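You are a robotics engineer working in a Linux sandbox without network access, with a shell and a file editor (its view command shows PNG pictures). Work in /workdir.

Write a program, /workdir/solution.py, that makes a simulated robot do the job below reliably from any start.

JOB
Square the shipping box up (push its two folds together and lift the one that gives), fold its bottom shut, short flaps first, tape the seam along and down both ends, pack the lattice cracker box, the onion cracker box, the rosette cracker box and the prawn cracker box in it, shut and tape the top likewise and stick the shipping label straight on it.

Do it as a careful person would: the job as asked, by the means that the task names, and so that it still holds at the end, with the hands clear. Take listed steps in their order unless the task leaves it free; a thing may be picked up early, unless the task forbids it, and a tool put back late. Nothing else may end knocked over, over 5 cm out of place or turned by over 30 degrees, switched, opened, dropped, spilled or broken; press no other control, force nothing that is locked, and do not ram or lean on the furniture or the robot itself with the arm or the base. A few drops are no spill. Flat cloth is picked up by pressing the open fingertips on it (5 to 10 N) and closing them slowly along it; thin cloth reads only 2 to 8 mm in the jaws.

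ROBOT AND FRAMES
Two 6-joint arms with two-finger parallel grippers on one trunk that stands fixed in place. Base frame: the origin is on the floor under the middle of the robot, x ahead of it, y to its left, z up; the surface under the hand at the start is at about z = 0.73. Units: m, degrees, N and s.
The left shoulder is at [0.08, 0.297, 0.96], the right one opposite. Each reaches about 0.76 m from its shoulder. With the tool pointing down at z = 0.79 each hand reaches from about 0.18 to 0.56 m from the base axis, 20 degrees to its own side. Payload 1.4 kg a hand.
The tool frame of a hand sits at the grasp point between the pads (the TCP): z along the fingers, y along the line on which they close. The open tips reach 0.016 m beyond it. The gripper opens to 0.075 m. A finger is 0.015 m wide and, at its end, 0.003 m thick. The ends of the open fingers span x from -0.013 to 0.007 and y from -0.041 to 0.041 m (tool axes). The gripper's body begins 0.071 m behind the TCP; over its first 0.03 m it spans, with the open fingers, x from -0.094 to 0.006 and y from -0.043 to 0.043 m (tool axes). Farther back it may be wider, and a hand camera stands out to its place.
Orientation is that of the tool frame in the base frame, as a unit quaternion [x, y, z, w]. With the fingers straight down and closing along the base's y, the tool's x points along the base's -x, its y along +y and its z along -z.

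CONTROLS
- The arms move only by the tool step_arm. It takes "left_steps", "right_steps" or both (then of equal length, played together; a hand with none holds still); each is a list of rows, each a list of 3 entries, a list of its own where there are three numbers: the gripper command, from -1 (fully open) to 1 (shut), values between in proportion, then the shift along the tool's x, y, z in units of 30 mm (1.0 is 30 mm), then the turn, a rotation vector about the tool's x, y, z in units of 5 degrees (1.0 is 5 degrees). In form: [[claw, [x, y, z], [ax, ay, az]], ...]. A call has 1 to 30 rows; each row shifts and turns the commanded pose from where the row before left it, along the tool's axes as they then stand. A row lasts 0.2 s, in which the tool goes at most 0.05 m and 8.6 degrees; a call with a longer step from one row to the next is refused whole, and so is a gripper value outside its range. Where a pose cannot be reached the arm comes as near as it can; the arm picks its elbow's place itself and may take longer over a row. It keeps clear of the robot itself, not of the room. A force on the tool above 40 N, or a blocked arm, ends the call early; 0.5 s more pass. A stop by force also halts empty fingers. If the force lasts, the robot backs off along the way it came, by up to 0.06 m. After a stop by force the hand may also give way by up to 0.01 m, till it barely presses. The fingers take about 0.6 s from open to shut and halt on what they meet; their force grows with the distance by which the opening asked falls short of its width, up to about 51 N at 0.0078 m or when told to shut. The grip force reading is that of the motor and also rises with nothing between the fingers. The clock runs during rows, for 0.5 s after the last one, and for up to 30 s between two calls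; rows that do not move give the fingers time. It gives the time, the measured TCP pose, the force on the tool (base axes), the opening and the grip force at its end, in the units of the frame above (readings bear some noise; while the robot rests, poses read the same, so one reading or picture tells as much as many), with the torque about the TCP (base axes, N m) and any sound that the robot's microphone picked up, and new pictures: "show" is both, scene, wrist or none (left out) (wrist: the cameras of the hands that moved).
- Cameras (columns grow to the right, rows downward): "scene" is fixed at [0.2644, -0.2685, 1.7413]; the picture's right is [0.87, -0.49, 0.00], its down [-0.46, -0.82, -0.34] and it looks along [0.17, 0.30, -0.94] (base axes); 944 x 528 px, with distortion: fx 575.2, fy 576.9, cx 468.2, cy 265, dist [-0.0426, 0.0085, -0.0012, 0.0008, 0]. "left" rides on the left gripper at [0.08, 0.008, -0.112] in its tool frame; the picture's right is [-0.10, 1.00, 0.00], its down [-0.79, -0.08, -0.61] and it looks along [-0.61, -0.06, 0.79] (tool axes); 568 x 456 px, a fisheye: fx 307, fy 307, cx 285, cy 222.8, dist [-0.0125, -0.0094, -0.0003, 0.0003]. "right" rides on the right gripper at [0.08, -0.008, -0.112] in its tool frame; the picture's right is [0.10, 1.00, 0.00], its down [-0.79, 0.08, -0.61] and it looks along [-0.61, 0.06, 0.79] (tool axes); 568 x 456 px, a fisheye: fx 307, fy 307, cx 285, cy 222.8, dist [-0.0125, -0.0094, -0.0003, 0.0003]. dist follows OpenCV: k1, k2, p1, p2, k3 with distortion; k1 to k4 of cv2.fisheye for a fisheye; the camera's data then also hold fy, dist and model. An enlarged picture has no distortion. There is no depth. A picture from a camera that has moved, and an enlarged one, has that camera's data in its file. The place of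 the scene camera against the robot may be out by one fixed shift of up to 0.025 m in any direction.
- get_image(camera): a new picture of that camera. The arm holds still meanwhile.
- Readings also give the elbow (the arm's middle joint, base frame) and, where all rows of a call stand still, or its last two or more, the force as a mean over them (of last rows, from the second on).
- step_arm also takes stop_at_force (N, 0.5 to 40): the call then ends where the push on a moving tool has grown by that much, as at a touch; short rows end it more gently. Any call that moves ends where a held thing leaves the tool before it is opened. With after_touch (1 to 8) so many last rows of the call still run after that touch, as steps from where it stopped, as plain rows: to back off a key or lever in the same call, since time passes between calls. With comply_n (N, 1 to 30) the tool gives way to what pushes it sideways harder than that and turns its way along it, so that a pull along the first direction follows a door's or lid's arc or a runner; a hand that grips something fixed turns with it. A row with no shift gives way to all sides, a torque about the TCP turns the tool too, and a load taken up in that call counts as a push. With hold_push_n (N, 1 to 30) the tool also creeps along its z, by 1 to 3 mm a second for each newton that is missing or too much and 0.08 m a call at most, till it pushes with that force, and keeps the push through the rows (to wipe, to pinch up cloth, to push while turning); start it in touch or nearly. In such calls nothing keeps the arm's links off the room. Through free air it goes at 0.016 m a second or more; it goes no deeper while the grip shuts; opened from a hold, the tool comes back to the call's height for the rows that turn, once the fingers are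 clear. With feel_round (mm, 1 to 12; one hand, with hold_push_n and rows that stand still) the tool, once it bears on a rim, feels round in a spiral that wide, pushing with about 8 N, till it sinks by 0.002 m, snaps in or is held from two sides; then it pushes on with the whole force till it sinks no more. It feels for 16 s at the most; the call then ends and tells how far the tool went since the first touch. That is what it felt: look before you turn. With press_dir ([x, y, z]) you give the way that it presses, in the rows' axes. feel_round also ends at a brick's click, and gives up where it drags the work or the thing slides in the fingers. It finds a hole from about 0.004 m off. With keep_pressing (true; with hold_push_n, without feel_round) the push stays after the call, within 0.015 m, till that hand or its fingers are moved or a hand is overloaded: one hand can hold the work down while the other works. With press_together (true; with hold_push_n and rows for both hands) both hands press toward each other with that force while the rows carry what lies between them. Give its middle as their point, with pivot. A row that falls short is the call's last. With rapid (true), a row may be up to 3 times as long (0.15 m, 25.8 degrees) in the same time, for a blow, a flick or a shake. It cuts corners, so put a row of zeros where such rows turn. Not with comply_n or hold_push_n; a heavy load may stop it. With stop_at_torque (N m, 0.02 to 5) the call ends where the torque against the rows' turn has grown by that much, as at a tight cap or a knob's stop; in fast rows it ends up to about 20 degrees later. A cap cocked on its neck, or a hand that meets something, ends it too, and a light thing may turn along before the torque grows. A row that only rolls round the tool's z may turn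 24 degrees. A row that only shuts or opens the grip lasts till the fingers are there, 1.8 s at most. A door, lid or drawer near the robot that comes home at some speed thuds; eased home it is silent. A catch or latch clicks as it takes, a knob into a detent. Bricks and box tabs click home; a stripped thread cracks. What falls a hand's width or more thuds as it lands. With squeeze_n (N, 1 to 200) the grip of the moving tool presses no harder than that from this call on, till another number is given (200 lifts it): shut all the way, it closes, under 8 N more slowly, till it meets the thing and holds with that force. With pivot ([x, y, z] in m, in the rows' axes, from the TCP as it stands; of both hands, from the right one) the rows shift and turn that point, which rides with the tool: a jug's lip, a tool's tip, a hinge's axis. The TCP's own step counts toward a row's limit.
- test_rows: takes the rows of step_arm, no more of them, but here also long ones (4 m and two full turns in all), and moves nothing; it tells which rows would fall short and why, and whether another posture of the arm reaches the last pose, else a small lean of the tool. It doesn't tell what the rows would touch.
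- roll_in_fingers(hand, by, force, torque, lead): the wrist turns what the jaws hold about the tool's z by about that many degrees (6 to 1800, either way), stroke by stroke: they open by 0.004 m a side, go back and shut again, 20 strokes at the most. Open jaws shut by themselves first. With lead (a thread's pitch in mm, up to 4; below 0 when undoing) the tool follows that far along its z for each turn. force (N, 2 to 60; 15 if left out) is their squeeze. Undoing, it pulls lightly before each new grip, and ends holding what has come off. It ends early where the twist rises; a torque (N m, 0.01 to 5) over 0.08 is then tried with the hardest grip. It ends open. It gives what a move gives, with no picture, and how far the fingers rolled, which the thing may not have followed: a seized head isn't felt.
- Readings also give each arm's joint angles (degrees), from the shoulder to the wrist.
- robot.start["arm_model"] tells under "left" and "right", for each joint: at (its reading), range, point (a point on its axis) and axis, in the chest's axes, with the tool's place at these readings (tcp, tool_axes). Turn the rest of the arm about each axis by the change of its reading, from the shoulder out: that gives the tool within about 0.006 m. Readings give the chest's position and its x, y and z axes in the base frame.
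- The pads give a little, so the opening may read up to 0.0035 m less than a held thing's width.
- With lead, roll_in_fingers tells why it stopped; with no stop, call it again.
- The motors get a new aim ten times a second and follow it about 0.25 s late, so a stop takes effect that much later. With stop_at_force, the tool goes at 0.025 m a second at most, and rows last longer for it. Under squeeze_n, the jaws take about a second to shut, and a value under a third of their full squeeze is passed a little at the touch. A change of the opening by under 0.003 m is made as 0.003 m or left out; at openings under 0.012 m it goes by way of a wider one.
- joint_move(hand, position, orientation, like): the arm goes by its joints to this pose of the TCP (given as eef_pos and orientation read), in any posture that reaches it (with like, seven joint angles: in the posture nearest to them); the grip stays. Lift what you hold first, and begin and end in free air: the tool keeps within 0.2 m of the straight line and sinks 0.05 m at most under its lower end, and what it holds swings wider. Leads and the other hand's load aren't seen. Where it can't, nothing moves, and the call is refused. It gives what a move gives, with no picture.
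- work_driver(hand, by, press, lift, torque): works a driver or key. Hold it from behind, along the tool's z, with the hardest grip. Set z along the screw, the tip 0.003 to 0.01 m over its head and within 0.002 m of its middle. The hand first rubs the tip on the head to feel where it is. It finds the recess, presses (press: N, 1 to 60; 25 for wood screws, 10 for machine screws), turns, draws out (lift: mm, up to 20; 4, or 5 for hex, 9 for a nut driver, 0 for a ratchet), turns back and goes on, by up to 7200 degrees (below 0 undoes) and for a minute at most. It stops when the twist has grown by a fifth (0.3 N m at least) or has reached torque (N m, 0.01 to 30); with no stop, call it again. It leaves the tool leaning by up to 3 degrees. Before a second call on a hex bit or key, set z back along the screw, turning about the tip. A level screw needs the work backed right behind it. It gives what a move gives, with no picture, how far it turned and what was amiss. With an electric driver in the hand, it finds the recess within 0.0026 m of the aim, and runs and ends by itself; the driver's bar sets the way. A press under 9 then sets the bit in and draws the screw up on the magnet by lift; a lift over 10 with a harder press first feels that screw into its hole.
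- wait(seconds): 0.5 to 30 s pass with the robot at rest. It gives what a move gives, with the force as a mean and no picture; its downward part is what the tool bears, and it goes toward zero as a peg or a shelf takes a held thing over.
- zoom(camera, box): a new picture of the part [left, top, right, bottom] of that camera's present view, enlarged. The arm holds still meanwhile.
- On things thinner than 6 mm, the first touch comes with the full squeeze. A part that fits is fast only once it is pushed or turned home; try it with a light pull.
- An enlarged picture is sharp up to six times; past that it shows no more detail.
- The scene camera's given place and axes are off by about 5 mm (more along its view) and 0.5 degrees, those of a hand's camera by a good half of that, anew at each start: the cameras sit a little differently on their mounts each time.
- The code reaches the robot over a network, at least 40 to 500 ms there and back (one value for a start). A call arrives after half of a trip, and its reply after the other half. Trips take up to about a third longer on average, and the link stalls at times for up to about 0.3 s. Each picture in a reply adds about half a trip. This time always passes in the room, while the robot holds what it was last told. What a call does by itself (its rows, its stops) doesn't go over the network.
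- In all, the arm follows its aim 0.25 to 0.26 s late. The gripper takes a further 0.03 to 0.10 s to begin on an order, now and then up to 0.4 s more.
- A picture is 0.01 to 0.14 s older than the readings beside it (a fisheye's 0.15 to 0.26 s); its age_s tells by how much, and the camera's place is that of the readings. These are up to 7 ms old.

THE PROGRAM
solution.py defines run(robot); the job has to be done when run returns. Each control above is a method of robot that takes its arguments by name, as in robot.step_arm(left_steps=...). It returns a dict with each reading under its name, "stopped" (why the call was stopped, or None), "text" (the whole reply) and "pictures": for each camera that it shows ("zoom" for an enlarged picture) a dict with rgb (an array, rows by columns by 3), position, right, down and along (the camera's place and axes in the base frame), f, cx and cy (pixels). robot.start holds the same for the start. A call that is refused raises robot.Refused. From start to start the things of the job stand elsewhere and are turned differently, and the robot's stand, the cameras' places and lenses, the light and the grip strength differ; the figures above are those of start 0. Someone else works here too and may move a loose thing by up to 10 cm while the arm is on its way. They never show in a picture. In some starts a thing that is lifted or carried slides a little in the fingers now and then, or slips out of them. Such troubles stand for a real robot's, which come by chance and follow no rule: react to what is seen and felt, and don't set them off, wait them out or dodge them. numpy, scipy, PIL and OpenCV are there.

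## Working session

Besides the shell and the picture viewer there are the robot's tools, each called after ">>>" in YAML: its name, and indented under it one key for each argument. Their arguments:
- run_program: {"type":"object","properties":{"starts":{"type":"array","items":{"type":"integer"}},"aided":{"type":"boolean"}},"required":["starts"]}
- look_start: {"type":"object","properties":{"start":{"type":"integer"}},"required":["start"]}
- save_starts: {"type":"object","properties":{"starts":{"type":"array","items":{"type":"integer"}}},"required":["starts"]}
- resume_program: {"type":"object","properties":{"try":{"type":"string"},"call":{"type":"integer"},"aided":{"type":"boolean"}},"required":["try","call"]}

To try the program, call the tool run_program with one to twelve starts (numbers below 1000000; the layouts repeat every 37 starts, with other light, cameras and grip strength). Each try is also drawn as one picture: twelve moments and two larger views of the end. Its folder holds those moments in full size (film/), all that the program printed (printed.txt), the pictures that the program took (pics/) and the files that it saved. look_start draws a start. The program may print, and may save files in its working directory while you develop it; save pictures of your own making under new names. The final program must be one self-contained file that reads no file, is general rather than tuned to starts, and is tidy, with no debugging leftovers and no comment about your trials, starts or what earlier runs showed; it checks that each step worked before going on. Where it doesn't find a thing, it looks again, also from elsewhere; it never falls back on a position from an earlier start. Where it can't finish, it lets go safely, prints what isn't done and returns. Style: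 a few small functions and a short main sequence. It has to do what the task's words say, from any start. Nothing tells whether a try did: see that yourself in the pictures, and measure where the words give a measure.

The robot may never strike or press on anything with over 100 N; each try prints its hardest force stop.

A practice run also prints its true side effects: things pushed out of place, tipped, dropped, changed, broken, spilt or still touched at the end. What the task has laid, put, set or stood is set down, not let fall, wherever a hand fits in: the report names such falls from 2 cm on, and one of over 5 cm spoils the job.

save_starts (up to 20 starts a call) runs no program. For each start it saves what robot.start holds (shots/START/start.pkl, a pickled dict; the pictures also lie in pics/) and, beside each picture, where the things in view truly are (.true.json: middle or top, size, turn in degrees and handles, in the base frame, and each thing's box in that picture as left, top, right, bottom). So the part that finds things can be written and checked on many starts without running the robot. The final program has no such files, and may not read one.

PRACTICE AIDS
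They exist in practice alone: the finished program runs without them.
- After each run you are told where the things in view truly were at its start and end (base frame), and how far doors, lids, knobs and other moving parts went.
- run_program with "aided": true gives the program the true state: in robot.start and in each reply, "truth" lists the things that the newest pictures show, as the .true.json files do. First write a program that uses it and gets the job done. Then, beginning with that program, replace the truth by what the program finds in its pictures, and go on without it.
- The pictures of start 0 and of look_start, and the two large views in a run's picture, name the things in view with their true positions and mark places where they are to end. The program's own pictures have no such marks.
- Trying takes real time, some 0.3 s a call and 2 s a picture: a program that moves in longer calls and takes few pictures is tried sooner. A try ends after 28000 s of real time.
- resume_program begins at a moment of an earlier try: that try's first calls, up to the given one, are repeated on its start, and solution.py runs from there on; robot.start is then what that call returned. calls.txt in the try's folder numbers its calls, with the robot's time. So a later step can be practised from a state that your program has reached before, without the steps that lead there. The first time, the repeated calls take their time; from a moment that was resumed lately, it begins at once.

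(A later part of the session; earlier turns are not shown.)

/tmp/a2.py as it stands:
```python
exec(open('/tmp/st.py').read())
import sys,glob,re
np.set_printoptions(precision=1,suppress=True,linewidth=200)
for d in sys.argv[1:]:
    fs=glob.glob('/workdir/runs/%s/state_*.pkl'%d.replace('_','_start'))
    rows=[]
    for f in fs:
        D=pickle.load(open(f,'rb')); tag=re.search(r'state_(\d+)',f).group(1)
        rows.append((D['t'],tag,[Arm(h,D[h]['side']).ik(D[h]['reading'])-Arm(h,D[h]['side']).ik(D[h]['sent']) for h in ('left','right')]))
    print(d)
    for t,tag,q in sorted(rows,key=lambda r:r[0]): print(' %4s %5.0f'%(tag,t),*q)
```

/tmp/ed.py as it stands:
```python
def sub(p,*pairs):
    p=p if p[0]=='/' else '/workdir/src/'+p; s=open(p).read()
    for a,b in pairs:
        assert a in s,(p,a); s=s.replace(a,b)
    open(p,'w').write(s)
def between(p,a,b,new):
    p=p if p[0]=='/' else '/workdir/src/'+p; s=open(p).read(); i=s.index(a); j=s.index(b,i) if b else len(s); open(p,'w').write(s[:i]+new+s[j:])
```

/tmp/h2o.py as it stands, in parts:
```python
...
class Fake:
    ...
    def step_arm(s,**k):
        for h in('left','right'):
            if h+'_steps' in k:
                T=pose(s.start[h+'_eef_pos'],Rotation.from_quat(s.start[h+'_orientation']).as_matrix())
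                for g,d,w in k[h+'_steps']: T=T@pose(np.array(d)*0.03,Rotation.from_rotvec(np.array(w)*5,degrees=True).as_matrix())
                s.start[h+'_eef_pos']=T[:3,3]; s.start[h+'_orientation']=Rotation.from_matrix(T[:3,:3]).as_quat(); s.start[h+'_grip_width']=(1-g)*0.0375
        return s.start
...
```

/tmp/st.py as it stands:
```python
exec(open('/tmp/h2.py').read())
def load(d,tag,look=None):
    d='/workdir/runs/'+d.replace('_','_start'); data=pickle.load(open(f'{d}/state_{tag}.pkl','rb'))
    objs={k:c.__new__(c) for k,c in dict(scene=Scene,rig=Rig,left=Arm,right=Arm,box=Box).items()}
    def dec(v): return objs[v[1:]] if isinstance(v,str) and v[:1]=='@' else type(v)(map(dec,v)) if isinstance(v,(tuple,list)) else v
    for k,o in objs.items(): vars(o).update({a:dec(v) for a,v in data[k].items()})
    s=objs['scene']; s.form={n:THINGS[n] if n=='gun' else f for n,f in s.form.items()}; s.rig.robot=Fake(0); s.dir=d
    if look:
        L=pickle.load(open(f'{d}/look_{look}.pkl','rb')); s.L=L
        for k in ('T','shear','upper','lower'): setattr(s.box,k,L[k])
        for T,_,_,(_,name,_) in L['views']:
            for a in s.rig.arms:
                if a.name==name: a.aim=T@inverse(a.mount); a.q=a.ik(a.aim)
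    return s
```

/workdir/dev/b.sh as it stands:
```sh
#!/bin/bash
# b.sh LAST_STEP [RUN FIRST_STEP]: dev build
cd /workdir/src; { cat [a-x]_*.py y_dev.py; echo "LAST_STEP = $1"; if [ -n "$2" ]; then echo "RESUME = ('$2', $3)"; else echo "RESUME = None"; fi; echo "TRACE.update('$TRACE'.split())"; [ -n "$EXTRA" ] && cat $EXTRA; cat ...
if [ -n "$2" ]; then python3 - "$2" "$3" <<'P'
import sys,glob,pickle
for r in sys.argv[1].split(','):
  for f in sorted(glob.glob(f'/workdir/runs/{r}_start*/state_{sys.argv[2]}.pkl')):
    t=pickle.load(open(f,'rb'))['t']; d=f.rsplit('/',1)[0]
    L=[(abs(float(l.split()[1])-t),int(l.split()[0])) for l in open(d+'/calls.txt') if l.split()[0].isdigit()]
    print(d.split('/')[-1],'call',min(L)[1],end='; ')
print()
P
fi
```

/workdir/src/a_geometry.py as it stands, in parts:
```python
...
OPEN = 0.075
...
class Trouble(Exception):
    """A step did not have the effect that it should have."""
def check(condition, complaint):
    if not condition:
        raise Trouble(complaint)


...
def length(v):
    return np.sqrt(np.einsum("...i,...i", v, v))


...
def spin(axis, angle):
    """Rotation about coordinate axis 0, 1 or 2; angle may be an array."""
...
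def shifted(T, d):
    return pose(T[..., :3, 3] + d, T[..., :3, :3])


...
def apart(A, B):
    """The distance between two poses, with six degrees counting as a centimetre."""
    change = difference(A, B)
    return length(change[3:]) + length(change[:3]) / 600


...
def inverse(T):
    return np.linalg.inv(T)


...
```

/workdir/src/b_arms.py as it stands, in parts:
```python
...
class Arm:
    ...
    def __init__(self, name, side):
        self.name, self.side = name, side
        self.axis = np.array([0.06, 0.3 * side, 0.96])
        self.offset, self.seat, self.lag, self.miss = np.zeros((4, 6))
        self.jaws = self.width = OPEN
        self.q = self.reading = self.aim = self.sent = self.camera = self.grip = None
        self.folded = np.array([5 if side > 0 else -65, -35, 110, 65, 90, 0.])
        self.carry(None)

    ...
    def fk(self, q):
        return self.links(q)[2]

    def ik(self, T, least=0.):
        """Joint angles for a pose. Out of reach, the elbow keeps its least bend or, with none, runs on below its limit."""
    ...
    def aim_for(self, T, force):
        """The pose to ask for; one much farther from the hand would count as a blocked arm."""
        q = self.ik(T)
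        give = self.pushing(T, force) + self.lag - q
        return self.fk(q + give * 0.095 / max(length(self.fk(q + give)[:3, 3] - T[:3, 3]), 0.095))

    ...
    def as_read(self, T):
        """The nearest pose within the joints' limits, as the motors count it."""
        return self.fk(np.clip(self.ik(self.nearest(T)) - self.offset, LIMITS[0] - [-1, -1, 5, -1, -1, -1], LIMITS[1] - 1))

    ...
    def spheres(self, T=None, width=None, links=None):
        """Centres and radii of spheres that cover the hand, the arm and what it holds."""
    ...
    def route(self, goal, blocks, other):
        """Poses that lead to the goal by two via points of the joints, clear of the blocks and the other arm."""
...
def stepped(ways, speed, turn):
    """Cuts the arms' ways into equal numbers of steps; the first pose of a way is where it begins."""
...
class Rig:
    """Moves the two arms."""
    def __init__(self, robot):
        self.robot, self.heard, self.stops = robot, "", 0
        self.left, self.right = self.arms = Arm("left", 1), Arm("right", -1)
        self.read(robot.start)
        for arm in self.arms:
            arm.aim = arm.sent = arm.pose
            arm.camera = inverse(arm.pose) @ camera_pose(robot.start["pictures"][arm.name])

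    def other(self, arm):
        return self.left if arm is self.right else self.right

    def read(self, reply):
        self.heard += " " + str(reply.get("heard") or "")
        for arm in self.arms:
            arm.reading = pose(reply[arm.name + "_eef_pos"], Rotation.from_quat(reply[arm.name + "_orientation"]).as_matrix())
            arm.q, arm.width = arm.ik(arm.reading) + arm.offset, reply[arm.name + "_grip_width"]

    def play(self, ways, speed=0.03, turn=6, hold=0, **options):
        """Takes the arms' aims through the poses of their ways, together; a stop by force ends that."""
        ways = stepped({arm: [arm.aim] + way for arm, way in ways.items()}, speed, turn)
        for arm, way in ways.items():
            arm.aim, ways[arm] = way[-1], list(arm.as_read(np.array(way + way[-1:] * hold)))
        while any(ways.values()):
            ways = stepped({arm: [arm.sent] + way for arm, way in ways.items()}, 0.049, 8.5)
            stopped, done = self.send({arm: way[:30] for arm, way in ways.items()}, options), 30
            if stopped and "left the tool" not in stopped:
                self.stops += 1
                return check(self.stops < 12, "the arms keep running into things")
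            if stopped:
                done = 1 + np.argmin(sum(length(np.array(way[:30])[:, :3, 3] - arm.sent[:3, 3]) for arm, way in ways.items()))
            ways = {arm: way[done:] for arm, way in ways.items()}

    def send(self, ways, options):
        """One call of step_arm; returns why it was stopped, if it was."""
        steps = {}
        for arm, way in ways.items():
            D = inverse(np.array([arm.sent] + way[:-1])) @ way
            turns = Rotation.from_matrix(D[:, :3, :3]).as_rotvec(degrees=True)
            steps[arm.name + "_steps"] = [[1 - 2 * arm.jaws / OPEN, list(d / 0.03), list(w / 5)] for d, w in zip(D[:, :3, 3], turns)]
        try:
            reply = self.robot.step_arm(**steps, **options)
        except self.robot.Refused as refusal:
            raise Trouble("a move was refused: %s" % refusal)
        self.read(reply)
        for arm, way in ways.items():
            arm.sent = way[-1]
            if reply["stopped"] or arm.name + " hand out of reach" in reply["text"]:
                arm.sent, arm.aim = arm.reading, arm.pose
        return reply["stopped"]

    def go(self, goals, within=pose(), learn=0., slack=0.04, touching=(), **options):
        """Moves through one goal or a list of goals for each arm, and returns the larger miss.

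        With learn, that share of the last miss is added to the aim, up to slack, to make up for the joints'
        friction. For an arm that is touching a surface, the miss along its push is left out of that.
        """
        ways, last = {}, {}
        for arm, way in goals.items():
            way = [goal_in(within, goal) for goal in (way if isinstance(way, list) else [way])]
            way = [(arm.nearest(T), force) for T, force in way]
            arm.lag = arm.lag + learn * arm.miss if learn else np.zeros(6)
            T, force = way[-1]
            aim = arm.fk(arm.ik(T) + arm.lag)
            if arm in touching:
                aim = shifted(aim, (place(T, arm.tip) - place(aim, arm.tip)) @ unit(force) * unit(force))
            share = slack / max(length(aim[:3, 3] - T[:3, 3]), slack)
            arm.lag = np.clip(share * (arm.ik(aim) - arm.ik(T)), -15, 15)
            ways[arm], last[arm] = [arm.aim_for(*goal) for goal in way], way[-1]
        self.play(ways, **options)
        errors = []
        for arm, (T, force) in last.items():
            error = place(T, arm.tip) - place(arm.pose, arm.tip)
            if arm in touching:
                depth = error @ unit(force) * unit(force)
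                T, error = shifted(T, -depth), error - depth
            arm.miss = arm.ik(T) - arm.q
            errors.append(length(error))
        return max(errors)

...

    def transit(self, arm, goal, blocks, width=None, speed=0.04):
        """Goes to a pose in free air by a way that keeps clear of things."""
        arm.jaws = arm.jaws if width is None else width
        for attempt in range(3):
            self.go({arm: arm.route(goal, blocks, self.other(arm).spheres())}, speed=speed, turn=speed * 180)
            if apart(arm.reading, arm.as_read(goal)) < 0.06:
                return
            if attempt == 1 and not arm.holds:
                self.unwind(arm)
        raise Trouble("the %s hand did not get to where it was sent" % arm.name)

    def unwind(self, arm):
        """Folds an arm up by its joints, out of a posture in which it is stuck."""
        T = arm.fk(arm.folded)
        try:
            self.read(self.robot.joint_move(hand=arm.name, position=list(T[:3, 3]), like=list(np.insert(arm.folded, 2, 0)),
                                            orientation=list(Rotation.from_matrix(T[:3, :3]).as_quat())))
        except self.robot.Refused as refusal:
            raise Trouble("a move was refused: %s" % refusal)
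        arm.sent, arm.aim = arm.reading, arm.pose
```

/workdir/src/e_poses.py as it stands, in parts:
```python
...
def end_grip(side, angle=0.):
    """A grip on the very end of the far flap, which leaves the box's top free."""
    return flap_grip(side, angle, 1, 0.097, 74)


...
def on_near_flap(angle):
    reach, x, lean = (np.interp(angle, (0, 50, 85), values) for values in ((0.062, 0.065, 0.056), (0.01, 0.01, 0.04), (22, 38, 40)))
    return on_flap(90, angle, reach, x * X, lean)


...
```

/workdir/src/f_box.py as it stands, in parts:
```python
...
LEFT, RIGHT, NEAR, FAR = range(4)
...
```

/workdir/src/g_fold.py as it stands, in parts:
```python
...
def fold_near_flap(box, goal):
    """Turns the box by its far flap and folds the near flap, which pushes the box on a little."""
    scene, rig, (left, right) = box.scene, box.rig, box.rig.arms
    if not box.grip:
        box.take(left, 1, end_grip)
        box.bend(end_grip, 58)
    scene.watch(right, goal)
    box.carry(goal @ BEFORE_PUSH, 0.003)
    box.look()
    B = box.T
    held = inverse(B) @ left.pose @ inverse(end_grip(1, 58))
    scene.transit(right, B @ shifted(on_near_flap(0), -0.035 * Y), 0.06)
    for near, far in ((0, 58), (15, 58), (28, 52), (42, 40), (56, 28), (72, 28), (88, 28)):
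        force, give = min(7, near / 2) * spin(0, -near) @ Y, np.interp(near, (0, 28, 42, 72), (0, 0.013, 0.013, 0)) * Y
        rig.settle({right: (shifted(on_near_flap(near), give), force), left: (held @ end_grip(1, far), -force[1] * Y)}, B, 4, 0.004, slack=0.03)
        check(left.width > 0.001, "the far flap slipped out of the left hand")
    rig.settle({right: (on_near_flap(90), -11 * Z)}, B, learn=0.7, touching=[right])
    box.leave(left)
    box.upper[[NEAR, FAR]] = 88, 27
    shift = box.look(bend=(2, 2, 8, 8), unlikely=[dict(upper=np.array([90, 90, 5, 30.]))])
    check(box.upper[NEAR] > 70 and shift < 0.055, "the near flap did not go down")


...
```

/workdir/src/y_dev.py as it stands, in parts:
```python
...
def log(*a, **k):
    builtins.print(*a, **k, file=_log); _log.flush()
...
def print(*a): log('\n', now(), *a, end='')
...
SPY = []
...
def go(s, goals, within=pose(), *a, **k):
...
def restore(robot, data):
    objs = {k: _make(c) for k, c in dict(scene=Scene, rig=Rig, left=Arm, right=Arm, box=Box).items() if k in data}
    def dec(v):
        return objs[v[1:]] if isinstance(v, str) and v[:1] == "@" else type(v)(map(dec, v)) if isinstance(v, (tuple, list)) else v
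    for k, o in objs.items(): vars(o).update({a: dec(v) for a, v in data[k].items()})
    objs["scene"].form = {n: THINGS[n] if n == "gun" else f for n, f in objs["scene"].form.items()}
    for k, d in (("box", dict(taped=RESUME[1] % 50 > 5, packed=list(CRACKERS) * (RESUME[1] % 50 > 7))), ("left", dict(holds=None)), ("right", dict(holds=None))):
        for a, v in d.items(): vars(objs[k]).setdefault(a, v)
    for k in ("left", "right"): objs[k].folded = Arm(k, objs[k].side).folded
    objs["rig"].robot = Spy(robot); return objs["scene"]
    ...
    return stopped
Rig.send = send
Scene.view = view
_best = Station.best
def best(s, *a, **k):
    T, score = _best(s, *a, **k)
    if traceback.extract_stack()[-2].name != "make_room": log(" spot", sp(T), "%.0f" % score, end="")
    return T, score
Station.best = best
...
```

```bash
cd /workdir; grep -m1 "^== 9" -A5 runs/126_start42/log.txt | cut -c1-700;  grep -m1 "^== 9" -A26 runs/126_start52/log.txt | cut -c1-560
```

```text
== 9 fold_long_flaps #764 t=1350 spot (0.488,-0.172,-46) 12
 #772 fold_near (0.467,-0.182,-49) mv5 92[97,85,-2,56] 76 T92[86,90,58,-1] e-3,14,4/-178 l1,-1,-1 r1,1,3  STOP 790 in row 1 (left hand): the arm was blocked; the commanded pose  [r gap28/6 q1,1,-1,-6,2,1 f4] [l gap62/15 q3,1,-1,2,-12,2 f2] STOP 792 in row 1 (left hand): the arm was blocked; the commanded pose  [r gap22/4 q-1,2,0,-3,3,-2 f6] [l gap55/13 q2,1,-0,-0,-11,2 f3] STOP 793 in row 5 (left hand): the arm was blocked; the commanded pose  [r gap25/5 q-1,2,1,-2,5,-2 f4] [l gap55/13 q2,1,0,-1,-11,2 f3] STOP 794 in row 5 (left hand): the arm was blocked; the commanded pose  [r gap25/5 q-1,2,1,-2,5,-2 f4] [l gap56/14 q2,1,0,-2,-11,2 f2]
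 #804 fold_near (0.479,-0.170,-46) mv17 91[97,84,91,32] 75/72 T92[90,90,33,90] e-4,13,4/-178 l-1,-2,-3 r-0,2,4 
 #821 fold_long (0.479,-0.173,-47) mv2 92[90,90,90,89] 90/67 T92[90,90,89,90] e-4,11,4/-178 l4,0,2 r-1,3,2 
== 10 tape_seam #821 t=1429
 #821 take r gun 8 gun 10,14/2; w22 True inhand 4 -3,-0,-5 89 inhand 4 -3,-1,-6 86 79,4y-61 105,34y-39 127,-63R 126,-39SR 126,-16R 140,-1 142,18 101,11R 68,11R 46,11R 16,12R -20,13R -49,14R -77,14R -88,15 -99,12R -107,12 -129,-12y-12 -120,-8R -121,-25R -121,-43R -121,-50SRS -151,-58y-8
== 9 fold_long_flaps #577 t=959 spot (0.524,-0.136,-40) 14
 #585 fold_near (0.507,-0.148,-44) mv2 88[91,86,-5,58] 86 T88[89,89,59,-1] e7,14,4/-178 l-0,-3,2 r0,2,1 
 #618 fold_near (0.518,-0.139,-41) mv14 88[91,87,90,33] 82/70 T88[90,90,34,90] e6,12,4/-179 l-1,-2,-1 r-2,5,3 
 #633 fold_long (0.518,-0.139,-41) mv0 89[90,90,90,89] 85/66 T88[90,90,90,90] e6,12,4/-179 l3,-2,3 r-1,3,1 
== 10 tape_seam #633 t=1030
 #633 take r gun 8 gun 21,10/2; w22 True inhand 5 -3,0,-6 92 STOP 644 in row 15 (right hand): the held thing left the tool; the comm [r gap7/3 q0,-1,0,-0,-1,-2 f1] gun 19,17/1;
 #654 take r gun 5 gun 20,15/1; w22 True inhand 7 -2,0,4 83 inhand 7 -2,0,3 90 83,12y-56 99,38y-41 126,-67R 125,-42y-6RSR 124,-17 124,-12R 136,5 137,21 119,6 116,7y-6 115,7 116,6y5 115,7y13 115,6y13 115,7y13 117,6 113,7y-10 113,7y-10 113,7y-10 114,7y13 113,7y18 113,7y19 113,7y19 114,7y-13 112,7y-18 112,7y-18 112,7y-18
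 #705 Trouble: the tape does not run tape_seam up_right_end lay
== 60 recover #705 t=1167 <snap>
 #709 put gun (0.537,-0.610,53) inhand 6 -8,0,2 90 gun 20,14/1;
 #725 locate (0.517,-0.137,-41) mv2 88[89,83,52,51] 71/43/80/94/72 T88[89,89,51,53] e5,13,4/-179 l-1,-2,2 r-1,1,1 
 #728 locate (0.517,-0.137,-41) mv0 88[93,81,51,51] 93/44/54/45/80/66/50/94/81/93/70 T88[89,89,51,53] e5,13,4/-179 l-1,-2,2 r-1,2,1 
== 109 fold_long_flaps #728 t=1208 spot (0.524,-0.136,-40) 14
 #735 take (0.516,-0.137,-41) mv0 88[89,80,52,51] 89 T88[89,89,51,53] e5,13,4/-179 l-1,-2,1 r-1,2,1 
 #747 fold_near (0.519,-0.140,-42) mv12 88[87,81,51,51] 89 T88[89,89,51,52] e5,12,3/-179 l0,-1,0 r-0,1,1 
 #779 fold_near (0.489,-0.185,-46) mv54 89[87,80,82,30] 12/10/90/81 T88[95,89,32,79] e8,12,4/-179 l-1,-1,1 r-1,2,0  STOP 790 in row 7 (left hand): the arm was blocked (hand on something o [l gap136/24 q2,6,4,13,-7,3 f1] STOP 791 in row 12 (left hand): the arm was blocked (hand on something  [l gap133/24 q2,6,3,14,-9,4 f1]
 #795 fold_long (0.488,-0.194,-42) mv10 89[90,90,54,90] 50/75 T88[88,89,32,53] e9,11,4/-179 l-1,-0,-2 r0,0,2 
 #795 Trouble: the long flaps are not held down fold_long_flaps check
== 59 recover #795 t=1312
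 #804 locate (0.486,-0.192,-43) mv3 88[91,87,52,45] 78/54/70/82/68 T88[88,89,33,53] e7,13,4/-179 l-1,-1,1 r-0,2,2 
 #807 locate (0.486,-0.193,-43) mv0 89[89,83,52,31] 91/66/57/68/73/79/66/91/77/91/66 T88[88,89,33,53] e7,12,4/-179 l-1,-1,1 r-0,2,1 
== 209 fold_long_flaps #807 t=1327 spot (0.524,-0.136,-40) 14
 #811 take (0.485,-0.192,-43) mv0 88[85,85,53,32] 92 T88[88,89,33,53] e6,13,4/-179 l-1,-2,1 r-0,2,1 
 #823 fold_near (0.506,-0.152,-46) mv6 89[83,84,52,58] 77 T88[89,89,58,53] e6,12,4/-179 l-2,-1,0 r0,1,1 
 #859 fold_near (0.504,-0.152,-46) mv2 88[82,84,83,31] 90/79 T89[89,90,32,83] e6,12,4/-179 l-1,-3,-0 r-1,5,2  STOP 869 in row 7 (left hand): the arm was blocked (hand on something o [l gap99/18 q0,4,2,12,-0,1 f3]
 #873 fold_long (0.504,-0.154,-45) mv1 89[90,90,82,82] 80/71 T89[89,89,81,82] e7,11,4/-179 l1,-3,0 r-1,3,1 
== 110 tape_seam #873 t=1416
```

```bash
cd /workdir; grep -m1 "^== 110" -A18 runs/126_start52/log.txt | sed -E 's/\[[lr] gap[^]]*\]//g' | cut -c1-520;  grep -m1 "^== 5 " -A3 runs/126_start52/log.txt | cut -c1-420; TRACE="lay up_right_end RAW" dev/b.sh 10 126 10 | grep -oE "126_start52 call [0-9]+"
```

```text
== 110 tape_seam #873 t=1416
 #873 take r gun 4 gun 20,14/1; w22 True inhand 7 -0,0,3 85 inhand 7 -1,0,2 90 83,14y-56 98,36y-40 95,-70RSR 95,-35 95,-17 93,-5 89,-2y10 88,-1y11 88,-1y13 87,-0 87,-1 89,-2y-7 88,-2y14 90,-3y18 94,-15y16 95,-30y-22 95,-22y-24 95,-17y-22 <snap>
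 #912 Trouble: the tape does not run tape_seam up_right_end lay
== 160 recover #912 t=1486
 #916 put gun (0.536,-0.614,50) inhand 6 -1,0,1 89 gun 21,14/2;
 #932 locate (0.480,-0.132,-43) mv33 89[88,85,51,44] 70/57/80/85/72 T89[88,89,43,53] e6,12,4/-179 l-1,-1,1 r-0,1,1 
 #935 locate (0.480,-0.132,-43) mv0 89[89,84,51,43] 86/57/55/60/79/72/66/86/82/86/71 T89[88,89,43,53] e6,12,4/-179 l-1,-1,1 r-0,1,1 
== 309 fold_long_flaps #935 t=1526 spot (0.524,-0.136,-40) 14
 #939 take (0.479,-0.131,-43) mv1 89[88,85,51,43] 88 T89[88,89,43,53] e5,13,4/-179 l-1,-2,1 r-0,1,1 
 #951 fold_near (0.507,-0.153,-45) mv6 89[87,85,52,57] 75 T89[88,89,57,53] e6,12,4/-179 l-2,-1,-1 r0,1,2 
 #983 fold_near (0.500,-0.158,-46) mv8 89[86,85,91,33] 88/81 T89[90,90,33,90] e7,13,4/-179 l-0,-3,-0 r-2,3,2  STOP 993 in row 7 (left hand): the arm was blocked (hand on something o 
 #998 fold_long (0.501,-0.160,-45) mv3 88[90,90,90,90] 77/67 T89[90,90,90,90] e8,10,4/-178 l2,-1,3 r-0,2,0 
== 210 tape_seam #998 t=1616
 #998 take r gun 4 gun 21,13/2; w22 True inhand 1 -2,0,5 82 inhand 2 -3,0,4 91 83,7y-57 104,32y-39 123,-62R 122,-42SR 122,-16R 133,3y6 133,26 98,11R 73,11 71,11 58,11y8 57,11y8 56,11y10 56,11 56,11y-8R 44,11y-12 42,11y-11 34,11R 19,11 17,11 9,11y6 8,11y8 7,11y9 8,11 9,11R -10,11y-11R -45,11y-11R -79,10y-13R -91,9y-12 -100,11y-12R -108,11y-10 -130,-4y-15 -125,-8y-9R -126,-24y-11 -126,-29y-11R -126,-44y-11 -127,-56y-10 -127,-57y-8S -167,-58y-12
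 #1070 put gun (0.538,-0.612,50) inhand 1 -3,1,3 92 gun 21,14/2;
 #1086 tape_seam (0.499,-0.158,-46) mv3 89[90,90,93,86] 93/83 T89[90,90,90,90] e6,12,4/-179 l-1,-2,2 r0,1,1 
== 11 take_label #1086 t=1772 lab -2,19/1;
 #1102 label_in None 0.03 ('27,-427,92', '-28')
== 12 stick_label #1102 t=1805
== 5 tape_seam #266 t=427
 #266 take r gun 8 gun 21,10/1; w22 True inhand 5 -3,0,-3 92 inhand 5 -2,0,-4 91 83,12y-53 99,39y-42 123,-62 122,-53 122,-48R 121,-31R 121,-12R 131,2 137,31 96,12R 69,12R 46,12R 15,12R -22,12R -49,11R -78,10R -91,10 -101,12R -108,11 -114,11 -137,-13y-8 -126,-5R -126,-21R -126,-44R -125,-52S -160,-61
 #325 put gun (0.446,-0.577,30) inhand 5 -3,0,-4 83 gun 22,10/2;
 #341 tape_seam (0.457,-0.129,-41) mv1 92[90,90,86,86] 84/78 T92[90,91,90,90] e6,11,-0/1 l-1,-2,2 r0,1,-0 
126_start52 call 630
```

```bash
cd /workdir; cp -r src /tmp/src_ctx21; python3 - <<'EOF'
exec(open('/tmp/ed.py').read())
f='/workdir/src/b_arms.py'
sub(f,
('''        self.q = self.reading = self.aim = self.sent = self.camera = self.grip = None
''','''        self.q = self.reading = self.aim = self.sent = self.camera = self.grip = self.adrift = None
'''))
between(f,'    def play(self, ways','    def go(self, goals','''    def play(self, ways, speed=0.03, turn=6, hold=0, **options):
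        """Takes the arms' aims through the poses of their ways, together; a stop by force ends that."""
        aims = stepped({arm: [arm.aim] + way for arm, way in ways.items()}, speed, turn)
        ways = {arm: list(arm.as_read(np.array(way + way[-1:] * hold))) for arm, way in aims.items()}
        while any(ways.values()):
            ways = stepped({arm: [arm.sent] + way for arm, way in ways.items()}, 0.049, 8.5)
            for arm in ways:
                arm.aim = aims[arm][-1]
            stopped, done = self.send({arm: way[:30] for arm, way in ways.items()}, options), 30
            if stopped and "left the tool" not in stopped:
                self.stops += 1
                check(self.stops < 16, "the arms keep running into things")
                break
            if stopped:
                done = 1 + np.argmin(sum(length(np.array(way[:30])[:, :3, 3] - arm.sent[:3, 3]) for arm, way in ways.items()))
            ways = {arm: way[done:] for arm, way in ways.items()}
        for arm in self.arms:
            if arm.adrift and apart(arm.sent, arm.as_read(arm.aim)) > 0.02:
                self.play({arm: [arm.aim]})

    def send(self, ways, options):
        """One call of step_arm; returns why it was stopped, if it was. A stop sets both arms' commands to where they are."""
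        steps = {}
        for arm, way in ways.items():
            D = inverse(np.array([arm.sent] + way[:-1])) @ way
            turns = Rotation.from_matrix(D[:, :3, :3]).as_rotvec(degrees=True)
            steps[arm.name + "_steps"] = [[1 - 2 * arm.jaws / OPEN, list(d / 0.03), list(w / 5)] for d, w in zip(D[:, :3, 3], turns)]
            arm.sent = way[-1]
        reply = self.call(self.robot.step_arm, **steps, **options)
        for arm in self.arms:
            if reply["stopped"] or arm.name + " hand out of reach" in reply["text"]:
                arm.sent, arm.adrift, arm.lag = arm.reading, True, np.zeros(6)
                arm.aim = arm.pose if arm in ways else arm.aim
        return reply["stopped"]

    def call(self, control, **arguments):
        try:
            reply = control(**arguments)
        except self.robot.Refused as refusal:
            raise Trouble("a move was refused: %s" % refusal)
        self.read(reply)
        return reply

''')
between(f,'    def transit(self, arm','\x00END','''    def transit(self, arm, goal, blocks, width=None, speed=0.04):
        """Goes to a pose in free air by a way that keeps clear of things."""
        arm.jaws = arm.jaws if width is None else width
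        for attempt in range(3):
            if attempt == 2 and not arm.holds:
                self.jump(arm, arm.fk(arm.folded))
            elif attempt or arm.adrift:
                self.jump(arm, arm.aim_for(arm.pose, 0 * Z))
            self.go({arm: arm.route(goal, blocks, self.other(arm).spheres())}, speed=speed, turn=speed * 180)
            if apart(arm.reading, arm.as_read(goal)) < 0.06:
                return
        raise Trouble("the %s hand did not get to where it was sent" % arm.name)

    def jump(self, arm, T):
        """Moves an arm by its joints: out of a posture in which it is stuck, or on the spot to have its command known again."""
        sent = arm.as_read(T)
        self.call(self.robot.joint_move, hand=arm.name, position=list(sent[:3, 3]), like=list(np.insert(arm.ik(sent), 2, 0)),
                  orientation=list(Rotation.from_matrix(sent[:3, :3]).as_quat()))
        arm.sent, arm.aim, arm.adrift = sent, T, False

''') if False else None
s=open(f).read(); i=s.index('    def transit(self, arm')
s=s[:i]+'''    def transit(self, arm, goal, blocks, width=None, speed=0.04):
        """Goes to a pose in free air by a way that keeps clear of things."""
        arm.jaws = arm.jaws if width is None else width
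        for attempt in range(3):
            if attempt == 2 and not arm.holds:
                self.jump(arm, arm.fk(arm.folded))
            elif attempt or arm.adrift:
                self.jump(arm, arm.aim_for(arm.pose, 0 * Z))
            self.go({arm: arm.route(goal, blocks, self.other(arm).spheres())}, speed=speed, turn=speed * 180)
            if apart(arm.reading, arm.as_read(goal)) < 0.06:
                return
        raise Trouble("the %s hand did not get to where it was sent" % arm.name)

    def jump(self, arm, T):
        """Moves an arm by its joints: out of a posture in which it is stuck, or on the spot to have its command known again."""
        sent = arm.as_read(T)
        try:
            self.read(self.robot.joint_move(hand=arm.name, position=list(sent[:3, 3]), like=list(np.insert(arm.ik(sent), 2, 0)),
                                            orientation=list(Rotation.from_matrix(sent[:3, :3]).as_quat())))
            arm.sent, arm.aim, arm.adrift = sent, T, False
        except self.robot.Refused as refusal:
            print("A move was refused:", refusal)

'''
s=s.replace('''        reply = self.call(self.robot.step_arm, **steps, **options)
''','''        try:
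            reply = self.robot.step_arm(**steps, **options)
        except self.robot.Refused as refusal:
            raise Trouble("a move was refused: %s" % refusal)
        self.read(reply)
''').replace('''            arm.sent = way[-1]
        try''','''        try''').replace('''        for arm in self.arms:
            if reply["stopped"] or''','''        for arm in self.arms:
            arm.sent = ways.get(arm, [arm.sent])[-1]
            if reply["stopped"] or''')
i=s.index('    def call(self'); j=s.index('    def go(self, goals'); s=s[:i]+s[j:]
open(f,'w').write(s)
sub('/workdir/src/y_dev.py',('("left", dict(holds=None)), ("right", dict(holds=None))','("left", dict(holds=None, adrift=None)), ("right", dict(holds=None, adrift=None))'),
('Rig.send = send\n','''Rig.send = send
_jump = Rig.jump
def jump(s, arm, T):
    before, t = [a.reading for a in s.arms], SPY[0].t; _jump(s, arm, T)
    log(" JUMP%s" % arm.name[0], "moved", *["%.0f" % (1000 * apart(a.reading, b)) for a, b in zip(s.arms, before)], "%.1fs" % (SPY[0].t - t), end="")
Rig.jump = jump
'''))
EOF
sed -n '/^class Rig/,$p' src/b_arms.py | sed -n '20,62p'
```

```text
    def play(self, ways, speed=0.03, turn=6, hold=0, **options):
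        """Takes the arms' aims through the poses of their ways, together; a stop by force ends that."""
        aims = stepped({arm: [arm.aim] + way for arm, way in ways.items()}, speed, turn)
        ways = {arm: list(arm.as_read(np.array(way + way[-1:] * hold))) for arm, way in aims.items()}
        while any(ways.values()):
            ways = stepped({arm: [arm.sent] + way for arm, way in ways.items()}, 0.049, 8.5)
            for arm in ways:
                arm.aim = aims[arm][-1]
            stopped, done = self.send({arm: way[:30] for arm, way in ways.items()}, options), 30
            if stopped and "left the tool" not in stopped:
                self.stops += 1
                check(self.stops < 16, "the arms keep running into things")
                break
            if stopped:
                done = 1 + np.argmin(sum(length(np.array(way[:30])[:, :3, 3] - arm.sent[:3, 3]) for arm, way in ways.items()))
            ways = {arm: way[done:] for arm, way in ways.items()}
        for arm in self.arms:
            if arm.adrift and apart(arm.sent, arm.as_read(arm.aim)) > 0.02:
                self.play({arm: [arm.aim]})

    def send(self, ways, options):
        """One call of step_arm; returns why it was stopped, if it was. A stop sets both arms' commands to where they are."""
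        steps = {}
        for arm, way in ways.items():
            D = inverse(np.array([arm.sent] + way[:-1])) @ way
            turns = Rotation.from_matrix(D[:, :3, :3]).as_rotvec(degrees=True)
            steps[arm.name + "_steps"] = [[1 - 2 * arm.jaws / OPEN, list(d / 0.03), list(w / 5)] for d, w in zip(D[:, :3, 3], turns)]
        try:
            reply = self.robot.step_arm(**steps, **options)
        except self.robot.Refused as refusal:
            raise Trouble("a move was refused: %s" % refusal)
        self.read(reply)
        for arm in self.arms:
            arm.sent = ways.get(arm, [arm.sent])[-1]
            if reply["stopped"] or arm.name + " hand out of reach" in reply["text"]:
                arm.sent, arm.adrift, arm.lag = arm.reading, True, np.zeros(6)
                arm.aim = arm.pose if arm in ways else arm.aim
        return reply["stopped"]

    def go(self, goals, within=pose(), learn=0., slack=0.04, touching=(), **options):
        """Moves through one goal or a list of goals for each arm, and returns the larger miss.
```

```bash
cd /workdir; python3 - <<'EOF'
exec(open('/tmp/ed.py').read())
sub('/workdir/src/b_arms.py',("            if arm.adrift and apart(arm.sent, arm.as_read(arm.aim)) > 0.02:","            if arm not in aims and arm.adrift and apart(arm.sent, arm.as_read(arm.aim)) > 0.02:"))
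sub('/workdir/src/g_fold.py',
('''    B = box.T
    held = inverse(B) @ left.pose @ inverse(end_grip(1, 58))
    scene.transit(right, B @ shifted(on_near_flap(0), -0.035 * Y), 0.06)
    for near, far in ((0, 58), (15, 58), (28, 52), (42, 40), (56, 28), (72, 28), (88, 28)):
        force, give = min(7, near / 2) * spin(0, -near) @ Y, np.interp(near, (0, 28, 42, 72), (0, 0.013, 0.013, 0)) * Y
''','''    B, rest = box.T, np.clip(box.upper[NEAR], 0, 60)
    held = inverse(B) @ left.pose @ inverse(end_grip(1, 58))
    scene.transit(right, B @ shifted(on_near_flap(rest), -0.035 * spin(0, -rest) @ Y), 0.06)
    for near in [rest] + [angle for angle in (15, 28, 42, 56, 72, 88) if angle > rest + 6]:
        far, force = np.interp(near, (15, 28, 56), (58, 52, 28)), min(7, (near - rest) / 2) * spin(0, -near) @ Y
        give = 0.013 * min(1, (near - rest) / 28, max(72 - near, 0) / 30) * Y
'''))
EOF
dev/b.sh 10 126 10 | grep -oE "126_start(52|54) call [0-9]+"
```

```text
126_start52 call 630
126_start54 call 686
```

>>> resume_program:
  try: "126_start52"
  call: 630
  aided: true

```text
start 52: the program ran to its end; ended at 1415 s after 288 calls; force stops 0; side effects: order carton back top is still touched; order carton front top is still touched; picture: runs/129_start52/film.png
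truly, at the start (base frame, m): shipping box middle [0.473, -0.002, 0.732], turned -88.0 degrees; lattice cracker box middle [0.382, 0.182, 0.749], turned 95.0 degrees; shipping box inside top [0.429, -0.003, 0.813], turned -88.0 degrees; onion cracker box middle [0.488, 0.34, 0.749], turned -68.0 degrees; rosette cracker box middle [0.491, 0.228, 0.749], turned -176.0 degrees; prawn cracker box middle [0.614, 0.409, 0.749], turned 23.0 degrees; shipping label middle [0.641, 0.232, 0.805], turned -110.0 degrees; shipping box left bottom flap middle [0.385, 0.025, 0.738], turned to 0.0 degrees (shut 90.0, open 0.0); shipping box front bottom flap middle [0.382, -0.005, 0.732], turned to 0.0 degrees (shut 90.0, open 0.0); shipping box back bottom flap middle [0.388, -0.165, 0.741], turned to 0.0 degrees (shut 90.0, open 0.0); shipping box left wall middle [0.472, 0.028, 0.738], turned to 2.0 degrees (shut 90.0, open 0.0); shipping box back wall middle [0.48, -0.161, 0.741], turned to 178.0 degrees (shut 90.0, open 0.0); shipping box left top flap middle [0.56, 0.032, 0.738], turned to 0.0 degrees (shut 90.0, open 0.0); shipping box front top flap middle [0.565, 0.002, 0.732], turned to 0.0 degrees (shut 90.0, open 0.0); shipping box back top flap middle [0.571, -0.158, 0.741], turned to 0.0 degrees (shut 90.0, open 0.0)
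truly, at the end (base frame, m): shipping box middle [0.496, -0.173, 0.782], turned -54.0 degrees; shipping label middle [0.641, 0.232, 0.805], turned -110.0 degrees; shipping box left top flap middle [0.386, -0.162, 0.829], turned to 90.0 degrees (shut 90.0, open 0.0); shipping box left wall middle [0.363, -0.129, 0.782], turned to 91.1 degrees (shut 90.0, open 0.0); shipping box back top flap middle [0.394, -0.242, 0.833], turned to 90.3 degrees (shut 90.0, open 0.0); shipping box front top flap middle [0.463, -0.197, 0.833], turned to 89.9 degrees (shut 90.0, open 0.0); shipping box left bottom flap middle [0.386, -0.162, 0.735], turned to 89.7 degrees (shut 90.0, open 0.0); shipping box right top flap middle [0.471, -0.277, 0.829], turned to 90.0 degrees (shut 90.0, open 0.0); shipping box back wall middle [0.361, -0.266, 0.782], turned to 88.9 degrees (shut 90.0, open 0.0); shipping box back bottom flap middle [0.394, -0.242, 0.732], turned to 90.0 degrees (shut 90.0, open 0.0); shipping box front bottom flap middle [0.463, -0.197, 0.732], turned to 90.0 degrees (shut 90.0, open 0.0); shipping box right wall middle [0.493, -0.311, 0.782], turned to 91.1 degrees (shut 90.0, open 0.0); red tape gun middle [0.682, -0.366, 0.759], turned 100.0 degrees
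truly, parts that move: shipping box left bottom flap turns from 90 (shut) to 0 (open) degrees: 0 at the start, 0 to 162.5 on the way, 89.7 at the end; shipping box front bottom flap turns from 90 (shut) to 0 (open) degrees: 0 at the start, -3.7 to 90.3 on the way, 90 at the end; shipping box back bottom flap turns from 90 (shut) to 0 (open) degrees: 0 at the start, -5.1 to 90.3 on the way, 90 at the end; shipping box left wall turns from 90 (shut) to 0 (open) degrees: 2 at the start, 2 to 110.7 on the way, 91.1 at the end; shipping box back wall turns from 90 (shut) to 0 (open) degrees: 178 at the start, 69.3 to 178 on the way, 88.9 at the end; shipping box left top flap turns from 90 (shut) to 0 (open) degrees: 0 at the start, -1.1 to 167.7 on the way, 90 at the end; shipping box front top flap turns from 90 (shut) to 0 (open) degrees: 0 at the start, -2.3 to 90.3 on the way, 89.9 at the end; shipping box back top flap turns from 90 (shut) to 0 (open) degrees: 0 at the start, -3.8 to 90.3 on the way, 90.3 at the end
```

>>> resume_program:
  try: "126_start54"
  call: 686
  aided: true

```text
start 54: the program ran to its end; ended at 1401 s after 72 calls; force stops 0; side effects: none; picture: runs/130_start54/film.png
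truly, at the start (base frame, m): shipping box middle [0.5, -0.088, 0.732], turned -90.0 degrees; lattice cracker box middle [0.52, 0.091, 0.749], turned 66.0 degrees; shipping box inside top [0.455, -0.088, 0.813], turned -90.0 degrees; onion cracker box middle [0.393, 0.177, 0.749], turned 10.0 degrees; rosette cracker box middle [0.595, 0.285, 0.749], turned 52.0 degrees; prawn cracker box middle [0.369, 0.07, 0.749], turned -81.0 degrees; shipping label middle [0.625, 0.162, 0.805], turned -90.0 degrees; shipping box left bottom flap middle [0.413, -0.058, 0.738], turned to 0.0 degrees (shut 90.0, open 0.0); shipping box front bottom flap middle [0.409, -0.088, 0.732], turned to 0.0 degrees (shut 90.0, open 0.0); shipping box left wall middle [0.5, -0.058, 0.738], turned to 2.0 degrees (shut 90.0, open 0.0); shipping box back bottom flap middle [0.409, -0.248, 0.741], turned to 0.0 degrees (shut 90.0, open 0.0); shipping box back wall middle [0.5, -0.248, 0.741], turned to 178.0 degrees (shut 90.0, open 0.0); shipping box left top flap middle [0.587, -0.058, 0.738], turned to 0.0 degrees (shut 90.0, open 0.0); shipping box front top flap middle [0.591, -0.088, 0.732], turned to 0.0 degrees (shut 90.0, open 0.0); shipping box back top flap middle [0.591, -0.248, 0.741], turned to 0.0 degrees (shut 90.0, open 0.0); label feeder middle [0.651, 0.162, 0.767], turned -90.0 degrees
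truly, at the end (base frame, m): shipping box middle [0.515, -0.112, 0.782], turned -50.0 degrees; shipping label middle [0.625, 0.162, 0.805], turned -90.0 degrees; red tape gun middle [0.455, -0.568, 0.759], turned 50.0 degrees; shipping box back wall middle [0.391, -0.22, 0.782], turned to 90.6 degrees (shut 90.0, open 0.0); shipping box back top flap middle [0.422, -0.193, 0.833], turned to 90.0 degrees (shut 90.0, open 0.0); shipping box right top flap middle [0.499, -0.22, 0.829], turned to 90.0 degrees (shut 90.0, open 0.0); shipping box left wall middle [0.38, -0.081, 0.782], turned to 89.4 degrees (shut 90.0, open 0.0); shipping box left top flap middle [0.407, -0.112, 0.829], turned to 90.2 degrees (shut 90.0, open 0.0); shipping box right wall middle [0.526, -0.251, 0.782], turned to 89.4 degrees (shut 90.0, open 0.0); shipping box front top flap middle [0.484, -0.139, 0.833], turned to 90.3 degrees (shut 90.0, open 0.0); label feeder middle [0.651, 0.162, 0.767], turned -90.0 degrees
truly, parts that move: shipping box left bottom flap turns from 90 (shut) to 0 (open) degrees: 0 at the start, 0 to 89.7 on the way, 89.7 at the end; shipping box front bottom flap turns from 90 (shut) to 0 (open) degrees: 0 at the start, 0 to 0 on the way, 0 at the end; shipping box left wall turns from 90 (shut) to 0 (open) degrees: 2 at the start, 2 to 89.5 on the way, 89.4 at the end; shipping box back bottom flap turns from 90 (shut) to 0 (open) degrees: 0 at the start, 0 to 90 on the way, 90 at the end; shipping box back wall turns from 90 (shut) to 0 (open) degrees: 178 at the start, 90.5 to 178 on the way, 90.6 at the end; shipping box left top flap turns from 90 (shut) to 0 (open) degrees: 0 at the start, 0 to 90.3 on the way, 90.2 at the end; shipping box front top flap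 turns from 90 (shut) to 0 (open) degrees: 0 at the start, 0 to 90.3 on the way, 90.3 at the end; shipping box back top flap turns from 90 (shut) to 0 (open) degrees: 0 at the start, 0 to 90.3 on the way, 90 at the end
```

```bash
cd /workdir; for d in runs/129_* runs/130_*; do echo $d; cut -c1-620 $d/log.txt; done; python3 /tmp/a2.py 129_52 130_54
```

```text
runs/129_start52

== 10 tape_seam #0 t=1030
 #0 take r gun 8 gun 22,10/2; w22 True inhand 5 -2,0,-5 93 STOP 11 in row 15 (right hand): the held thing left the tool; the comm [r gap10/4 q0,-1,0,-1,-2,-2 f1] JUMPr moved 0 1 0.8s gun 19,18/1; gun 19,17/2;
 #28 Trouble: the right hand cannot reach far enough tape_seam take_gun clear_away
== 60 recover #28 t=1085 JUMPl moved 1 1 0.8s
 #38 locate (0.503,-0.128,-40) mv19 88[90,88,51,52] 69/61/81/87/69 T88[89,89,52,53] e6,13,4/-179 l-1,-2,1 r-1,1,1 
 #41 locate (0.503,-0.128,-40) mv0 88[95,84,51,52] 88/62/68/72/77/70/66/88/70/88/69 T88[89,89,52,53] e6,13,4/-179 l-1,-1,1 r-1,1,1 
== 9 fold_long_flaps #41 t=1100 spot (0.524,-0.136,-40) 14
 #45 take (0.502,-0.128,-40) mv1 88[95,85,52,52] 88 T88[89,89,52,53] e5,13,4/-179 l-0,-2,1 r-1,1,1 
 #56 fold_near (0.515,-0.141,-43) mv9 88[93,85,51,52] 90 T88[89,89,52,51] e5,12,3/-179 l1,-1,0 r-0,2,1 
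 #72 fold_near (0.515,-0.143,-42) mv2 88[93,85,90,36] 87/74 T88[90,90,37,90] e6,12,4/-179 l-1,-3,-0 r-2,5,3 
 #87 fold_long (0.516,-0.144,-42) mv1 89[90,90,90,90] 85/68 T88[90,90,90,90] e7,12,4/-179 l2,-2,3 r-1,3,0 
== 110 tape_seam #87 t=1157 gun 18,17/2;
 #91 Trouble: the right hand cannot reach far enough tape_seam take_gun clear_away
== 160 recover #91 t=1162
 #100 locate (0.506,-0.134,-43) mv13 88[92,85,51,52] 70/63/81/89/71 T88[89,89,52,53] e5,13,4/-179 l-1,-2,1 r-1,1,1 
 #103 locate (0.506,-0.134,-43) mv0 88[95,81,51,52] 90/54/69/68/83/72/69/91/78/90/72 T88[89,89,52,53] e5,13,4/-179 l-1,-2,1 r-1,1,1 
== 109 fold_long_flaps #103 t=1176 spot (0.524,-0.136,-40) 14
 #107 take (0.506,-0.134,-42) mv1 88[94,81,52,52] 91 T88[89,89,52,53] e5,13,4/-179 l-1,-2,1 r-1,1,1 
 #118 fold_near (0.514,-0.144,-43) mv6 88[93,78,51,52] 82 T88[89,89,52,51] e6,12,4/-179 l-0,-1,0 r0,1,1 
 #134 fold_near (0.514,-0.145,-43) mv1 88[92,79,90,36] 88/76 T88[90,90,37,90] e7,12,4/-179 l-1,-3,-0 r-1,5,3 
 #150 fold_long (0.515,-0.146,-43) mv1 89[90,90,90,90] 85/68 T88[90,90,90,90] e7,11,4/-179 l3,-2,3 r-1,3,0 
== 210 tape_seam #150 t=1236 gun 19,16/2;
 #155 Trouble: the right hand cannot reach far enough tape_seam take_gun clear_away
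== 260 recover #155 t=1242
 #164 locate (0.511,-0.142,-43) mv5 88[94,84,51,52] 72/57/79/89/72 T88[88,89,52,53] e5,13,4/-179 l-1,-1,1 r-1,1,1 
 #167 locate (0.511,-0.142,-43) mv0 88[91,80,51,51] 89/66/60/50/79/65/65/91/78/76/70 T88[88,89,52,53] e5,13,4/-179 l-1,-1,1 r-1,2,1 
== 209 fold_long_flaps #167 t=1254 spot (0.524,-0.136,-40) 14
 #171 take (0.511,-0.142,-42) mv0 88[89,80,51,52] 88 T88[88,89,52,53] e5,13,4/-179 l-1,-2,1 r-1,1,1 
 #182 fold_near (0.514,-0.145,-43) mv6 89[90,81,51,52] 79 T88[88,89,52,50] e6,12,3/-179 l-1,-0,-2 r0,1,1 
 #198 fold_near (0.518,-0.145,-42) mv4 88[90,81,90,35] 88/76 T89[90,90,36,90] e7,13,4/-179 l-1,-3,-0 r-1,5,3 
 #213 fold_long (0.518,-0.146,-42) mv1 89[90,90,90,90] 85/64 T89[90,90,90,90] e7,12,4/-179 l2,-1,3 r-1,3,1 
== 310 tape_seam #213 t=1315 gun 18,17/2; gun False; gun 12,23/2;
 #226 Trouble: the right hand cannot reach far enough tape_seam take_gun clear_away
== 360 recover #226 t=1337
 #235 locate (0.514,-0.141,-42) mv7 89[93,85,52,52] 71/57/75/92/70 T89[88,89,52,53] e5,13,4/-179 l-1,-2,2 r-1,1,1 
 #238 locate (0.514,-0.141,-42) mv0 88[92,83,52,52] 92/59/58/61/78/63/63/92/75/82/70 T89[88,89,52,53] e5,13,4/-179 l-1,-2,2 r-1,1,1 
== 309 fold_long_flaps #238 t=1352 spot (0.440,-0.208,-52) 13
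 #242 take (0.513,-0.141,-42) mv1 88[93,85,51,52] 86 T89[88,89,52,53] e5,14,4/-179 l-1,-2,1 r-1,2,1 
 #253 fold_near (0.434,-0.208,-54) mv13 89[90,83,51,53] 83 T89[88,89,52,51] e6,11,4/-179 l0,-1,-0 r0,1,1 
 #271 fold_near (0.437,-0.208,-53) mv3 89[90,82,91,36] 83/73 T89[90,90,37,90] e9,11,4/-179 l-1,-2,-1 r-2,2,2 
 #288 fold_long (0.437,-0.210,-53) mv2 90[90,90,89,90] 75/57 T89[90,90,90,90] e9,10,4/-179 l1,-0,2 r-0,1,1 
== 410 tape_seam #288 t=1415
 #288 Trouble: the right hand cannot reach far enough tape_seam take_gun clear_away
== 460 recover #288 t=1415
runs/130_start54

== 10 tape_seam #0 t=1266
 #0 take r gun 8 gun -18,-11/-2; w22 True inhand -14 -1,0,0 65 inhand -12 -1,0,4 84 82,10y-61 102,33y-42 123,-58R 123,-36SR 123,-12R 135,-5 137,23 99,10R 76,11R 45,11R 14,11R -22,11R -49,10R -78,8R -84,8R -92,12 -105,11R -118,11 -142,-18y-5 -126,-8R -125,-24R -125,-42R -125,-50S -159,-59
 #55 put gun (0.394,-0.655,48) inhand -11 -2,0,6 89 gun -18,-10/-2;
 #72 tape_seam (0.449,-0.177,-52) mv1 91[90,90,85,85] 94/77 T91[90,90,90,90] e-4,-11,4/178 l-1,-1,1 r-0,2,1 
== 11 take_label #72 t=1399
129_52
   10  1030 [-0.8 -3.6 -3.2 -6.2  1.8 -0.5] [ 0.8  0.5 -0.6 -0.5  1.2  0.9]
   60  1085 [-0.8 -3.5 -2.7 -7.6  1.5 -0.3] [ 0.   0.5 -2.3  1.   0.4  0.4]
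    9  1100 [ 0.2  0.1 -0.3  0.1  0.3  0.1] [-0.1  0.3 -0.2 -0.4  0.3 -0.2]
  110  1157 [-0.2 -3.7 -2.9 -6.7  0.7 -0.5] [ 0.5  0.9 -0.5 -0.7  0.7  0.3]
  160  1162 [-0.2 -3.8 -2.8 -6.8  0.6 -0.4] [ 0.2 -0.9  0.6  0.3  0.6  0.1]
  109  1176 [ 0.3  0.3 -0.3 -0.4  0.7  0.3] [-0.5  0.8 -0.8  0.1  0.7 -0.7]
  210  1236 [-0.2 -3.8 -2.7 -6.9  1.  -0.5] [ 0.3  0.6 -0.4 -0.5  0.6  0.3]
  260  1242 [-0.2 -3.8 -2.7 -6.9  1.  -0.4] [-0.3  1.4 -2.   0.3  0.6 -0.3]
  209  1254 [-0.3  0.9 -1.   0.1 -0.1 -0.4] [ 0.2  0.2 -0.7 -0.3  0.6  0.7]
  310  1315 [-0.3 -3.8 -2.7 -7.1  0.8 -0.6] [ 0.7  0.8 -0.5 -1.   1.   0.8]
  360  1337 [-0.3 -4.  -2.5 -6.7  0.9 -0.1] [-0.3  1.6 -0.3 -0.5  0.6 -0.1]
  309  1352 [ 0.8  0.   0.4 -1.5  0.8  1. ] [ 0.1  0.  -0.2 -0.7  0.6  0.3]
  460  1415 [-0.3 -3.5 -3.1 -7.3  0.8 -0.7] [ 0.7  0.5 -0.4 -0.6  1.1  0.6]
  410  1415 [-0.3 -3.5 -3.1 -7.3  0.8 -0.7] [ 0.7  0.5 -0.4 -0.6  1.1  0.6]
130_54
   10  1266 [-0.8 -4.3 -2.4 -5.9  1.3 -1.4] [ 0.8  1.  -0.6 -0.9  0.6  1.2]
   11  1399 [-0.6  1.5 -1.5  0.8 -0.9 -1.3] [ 0.6 -0.4  0.9 -1.1 -0.1  1.6]
```

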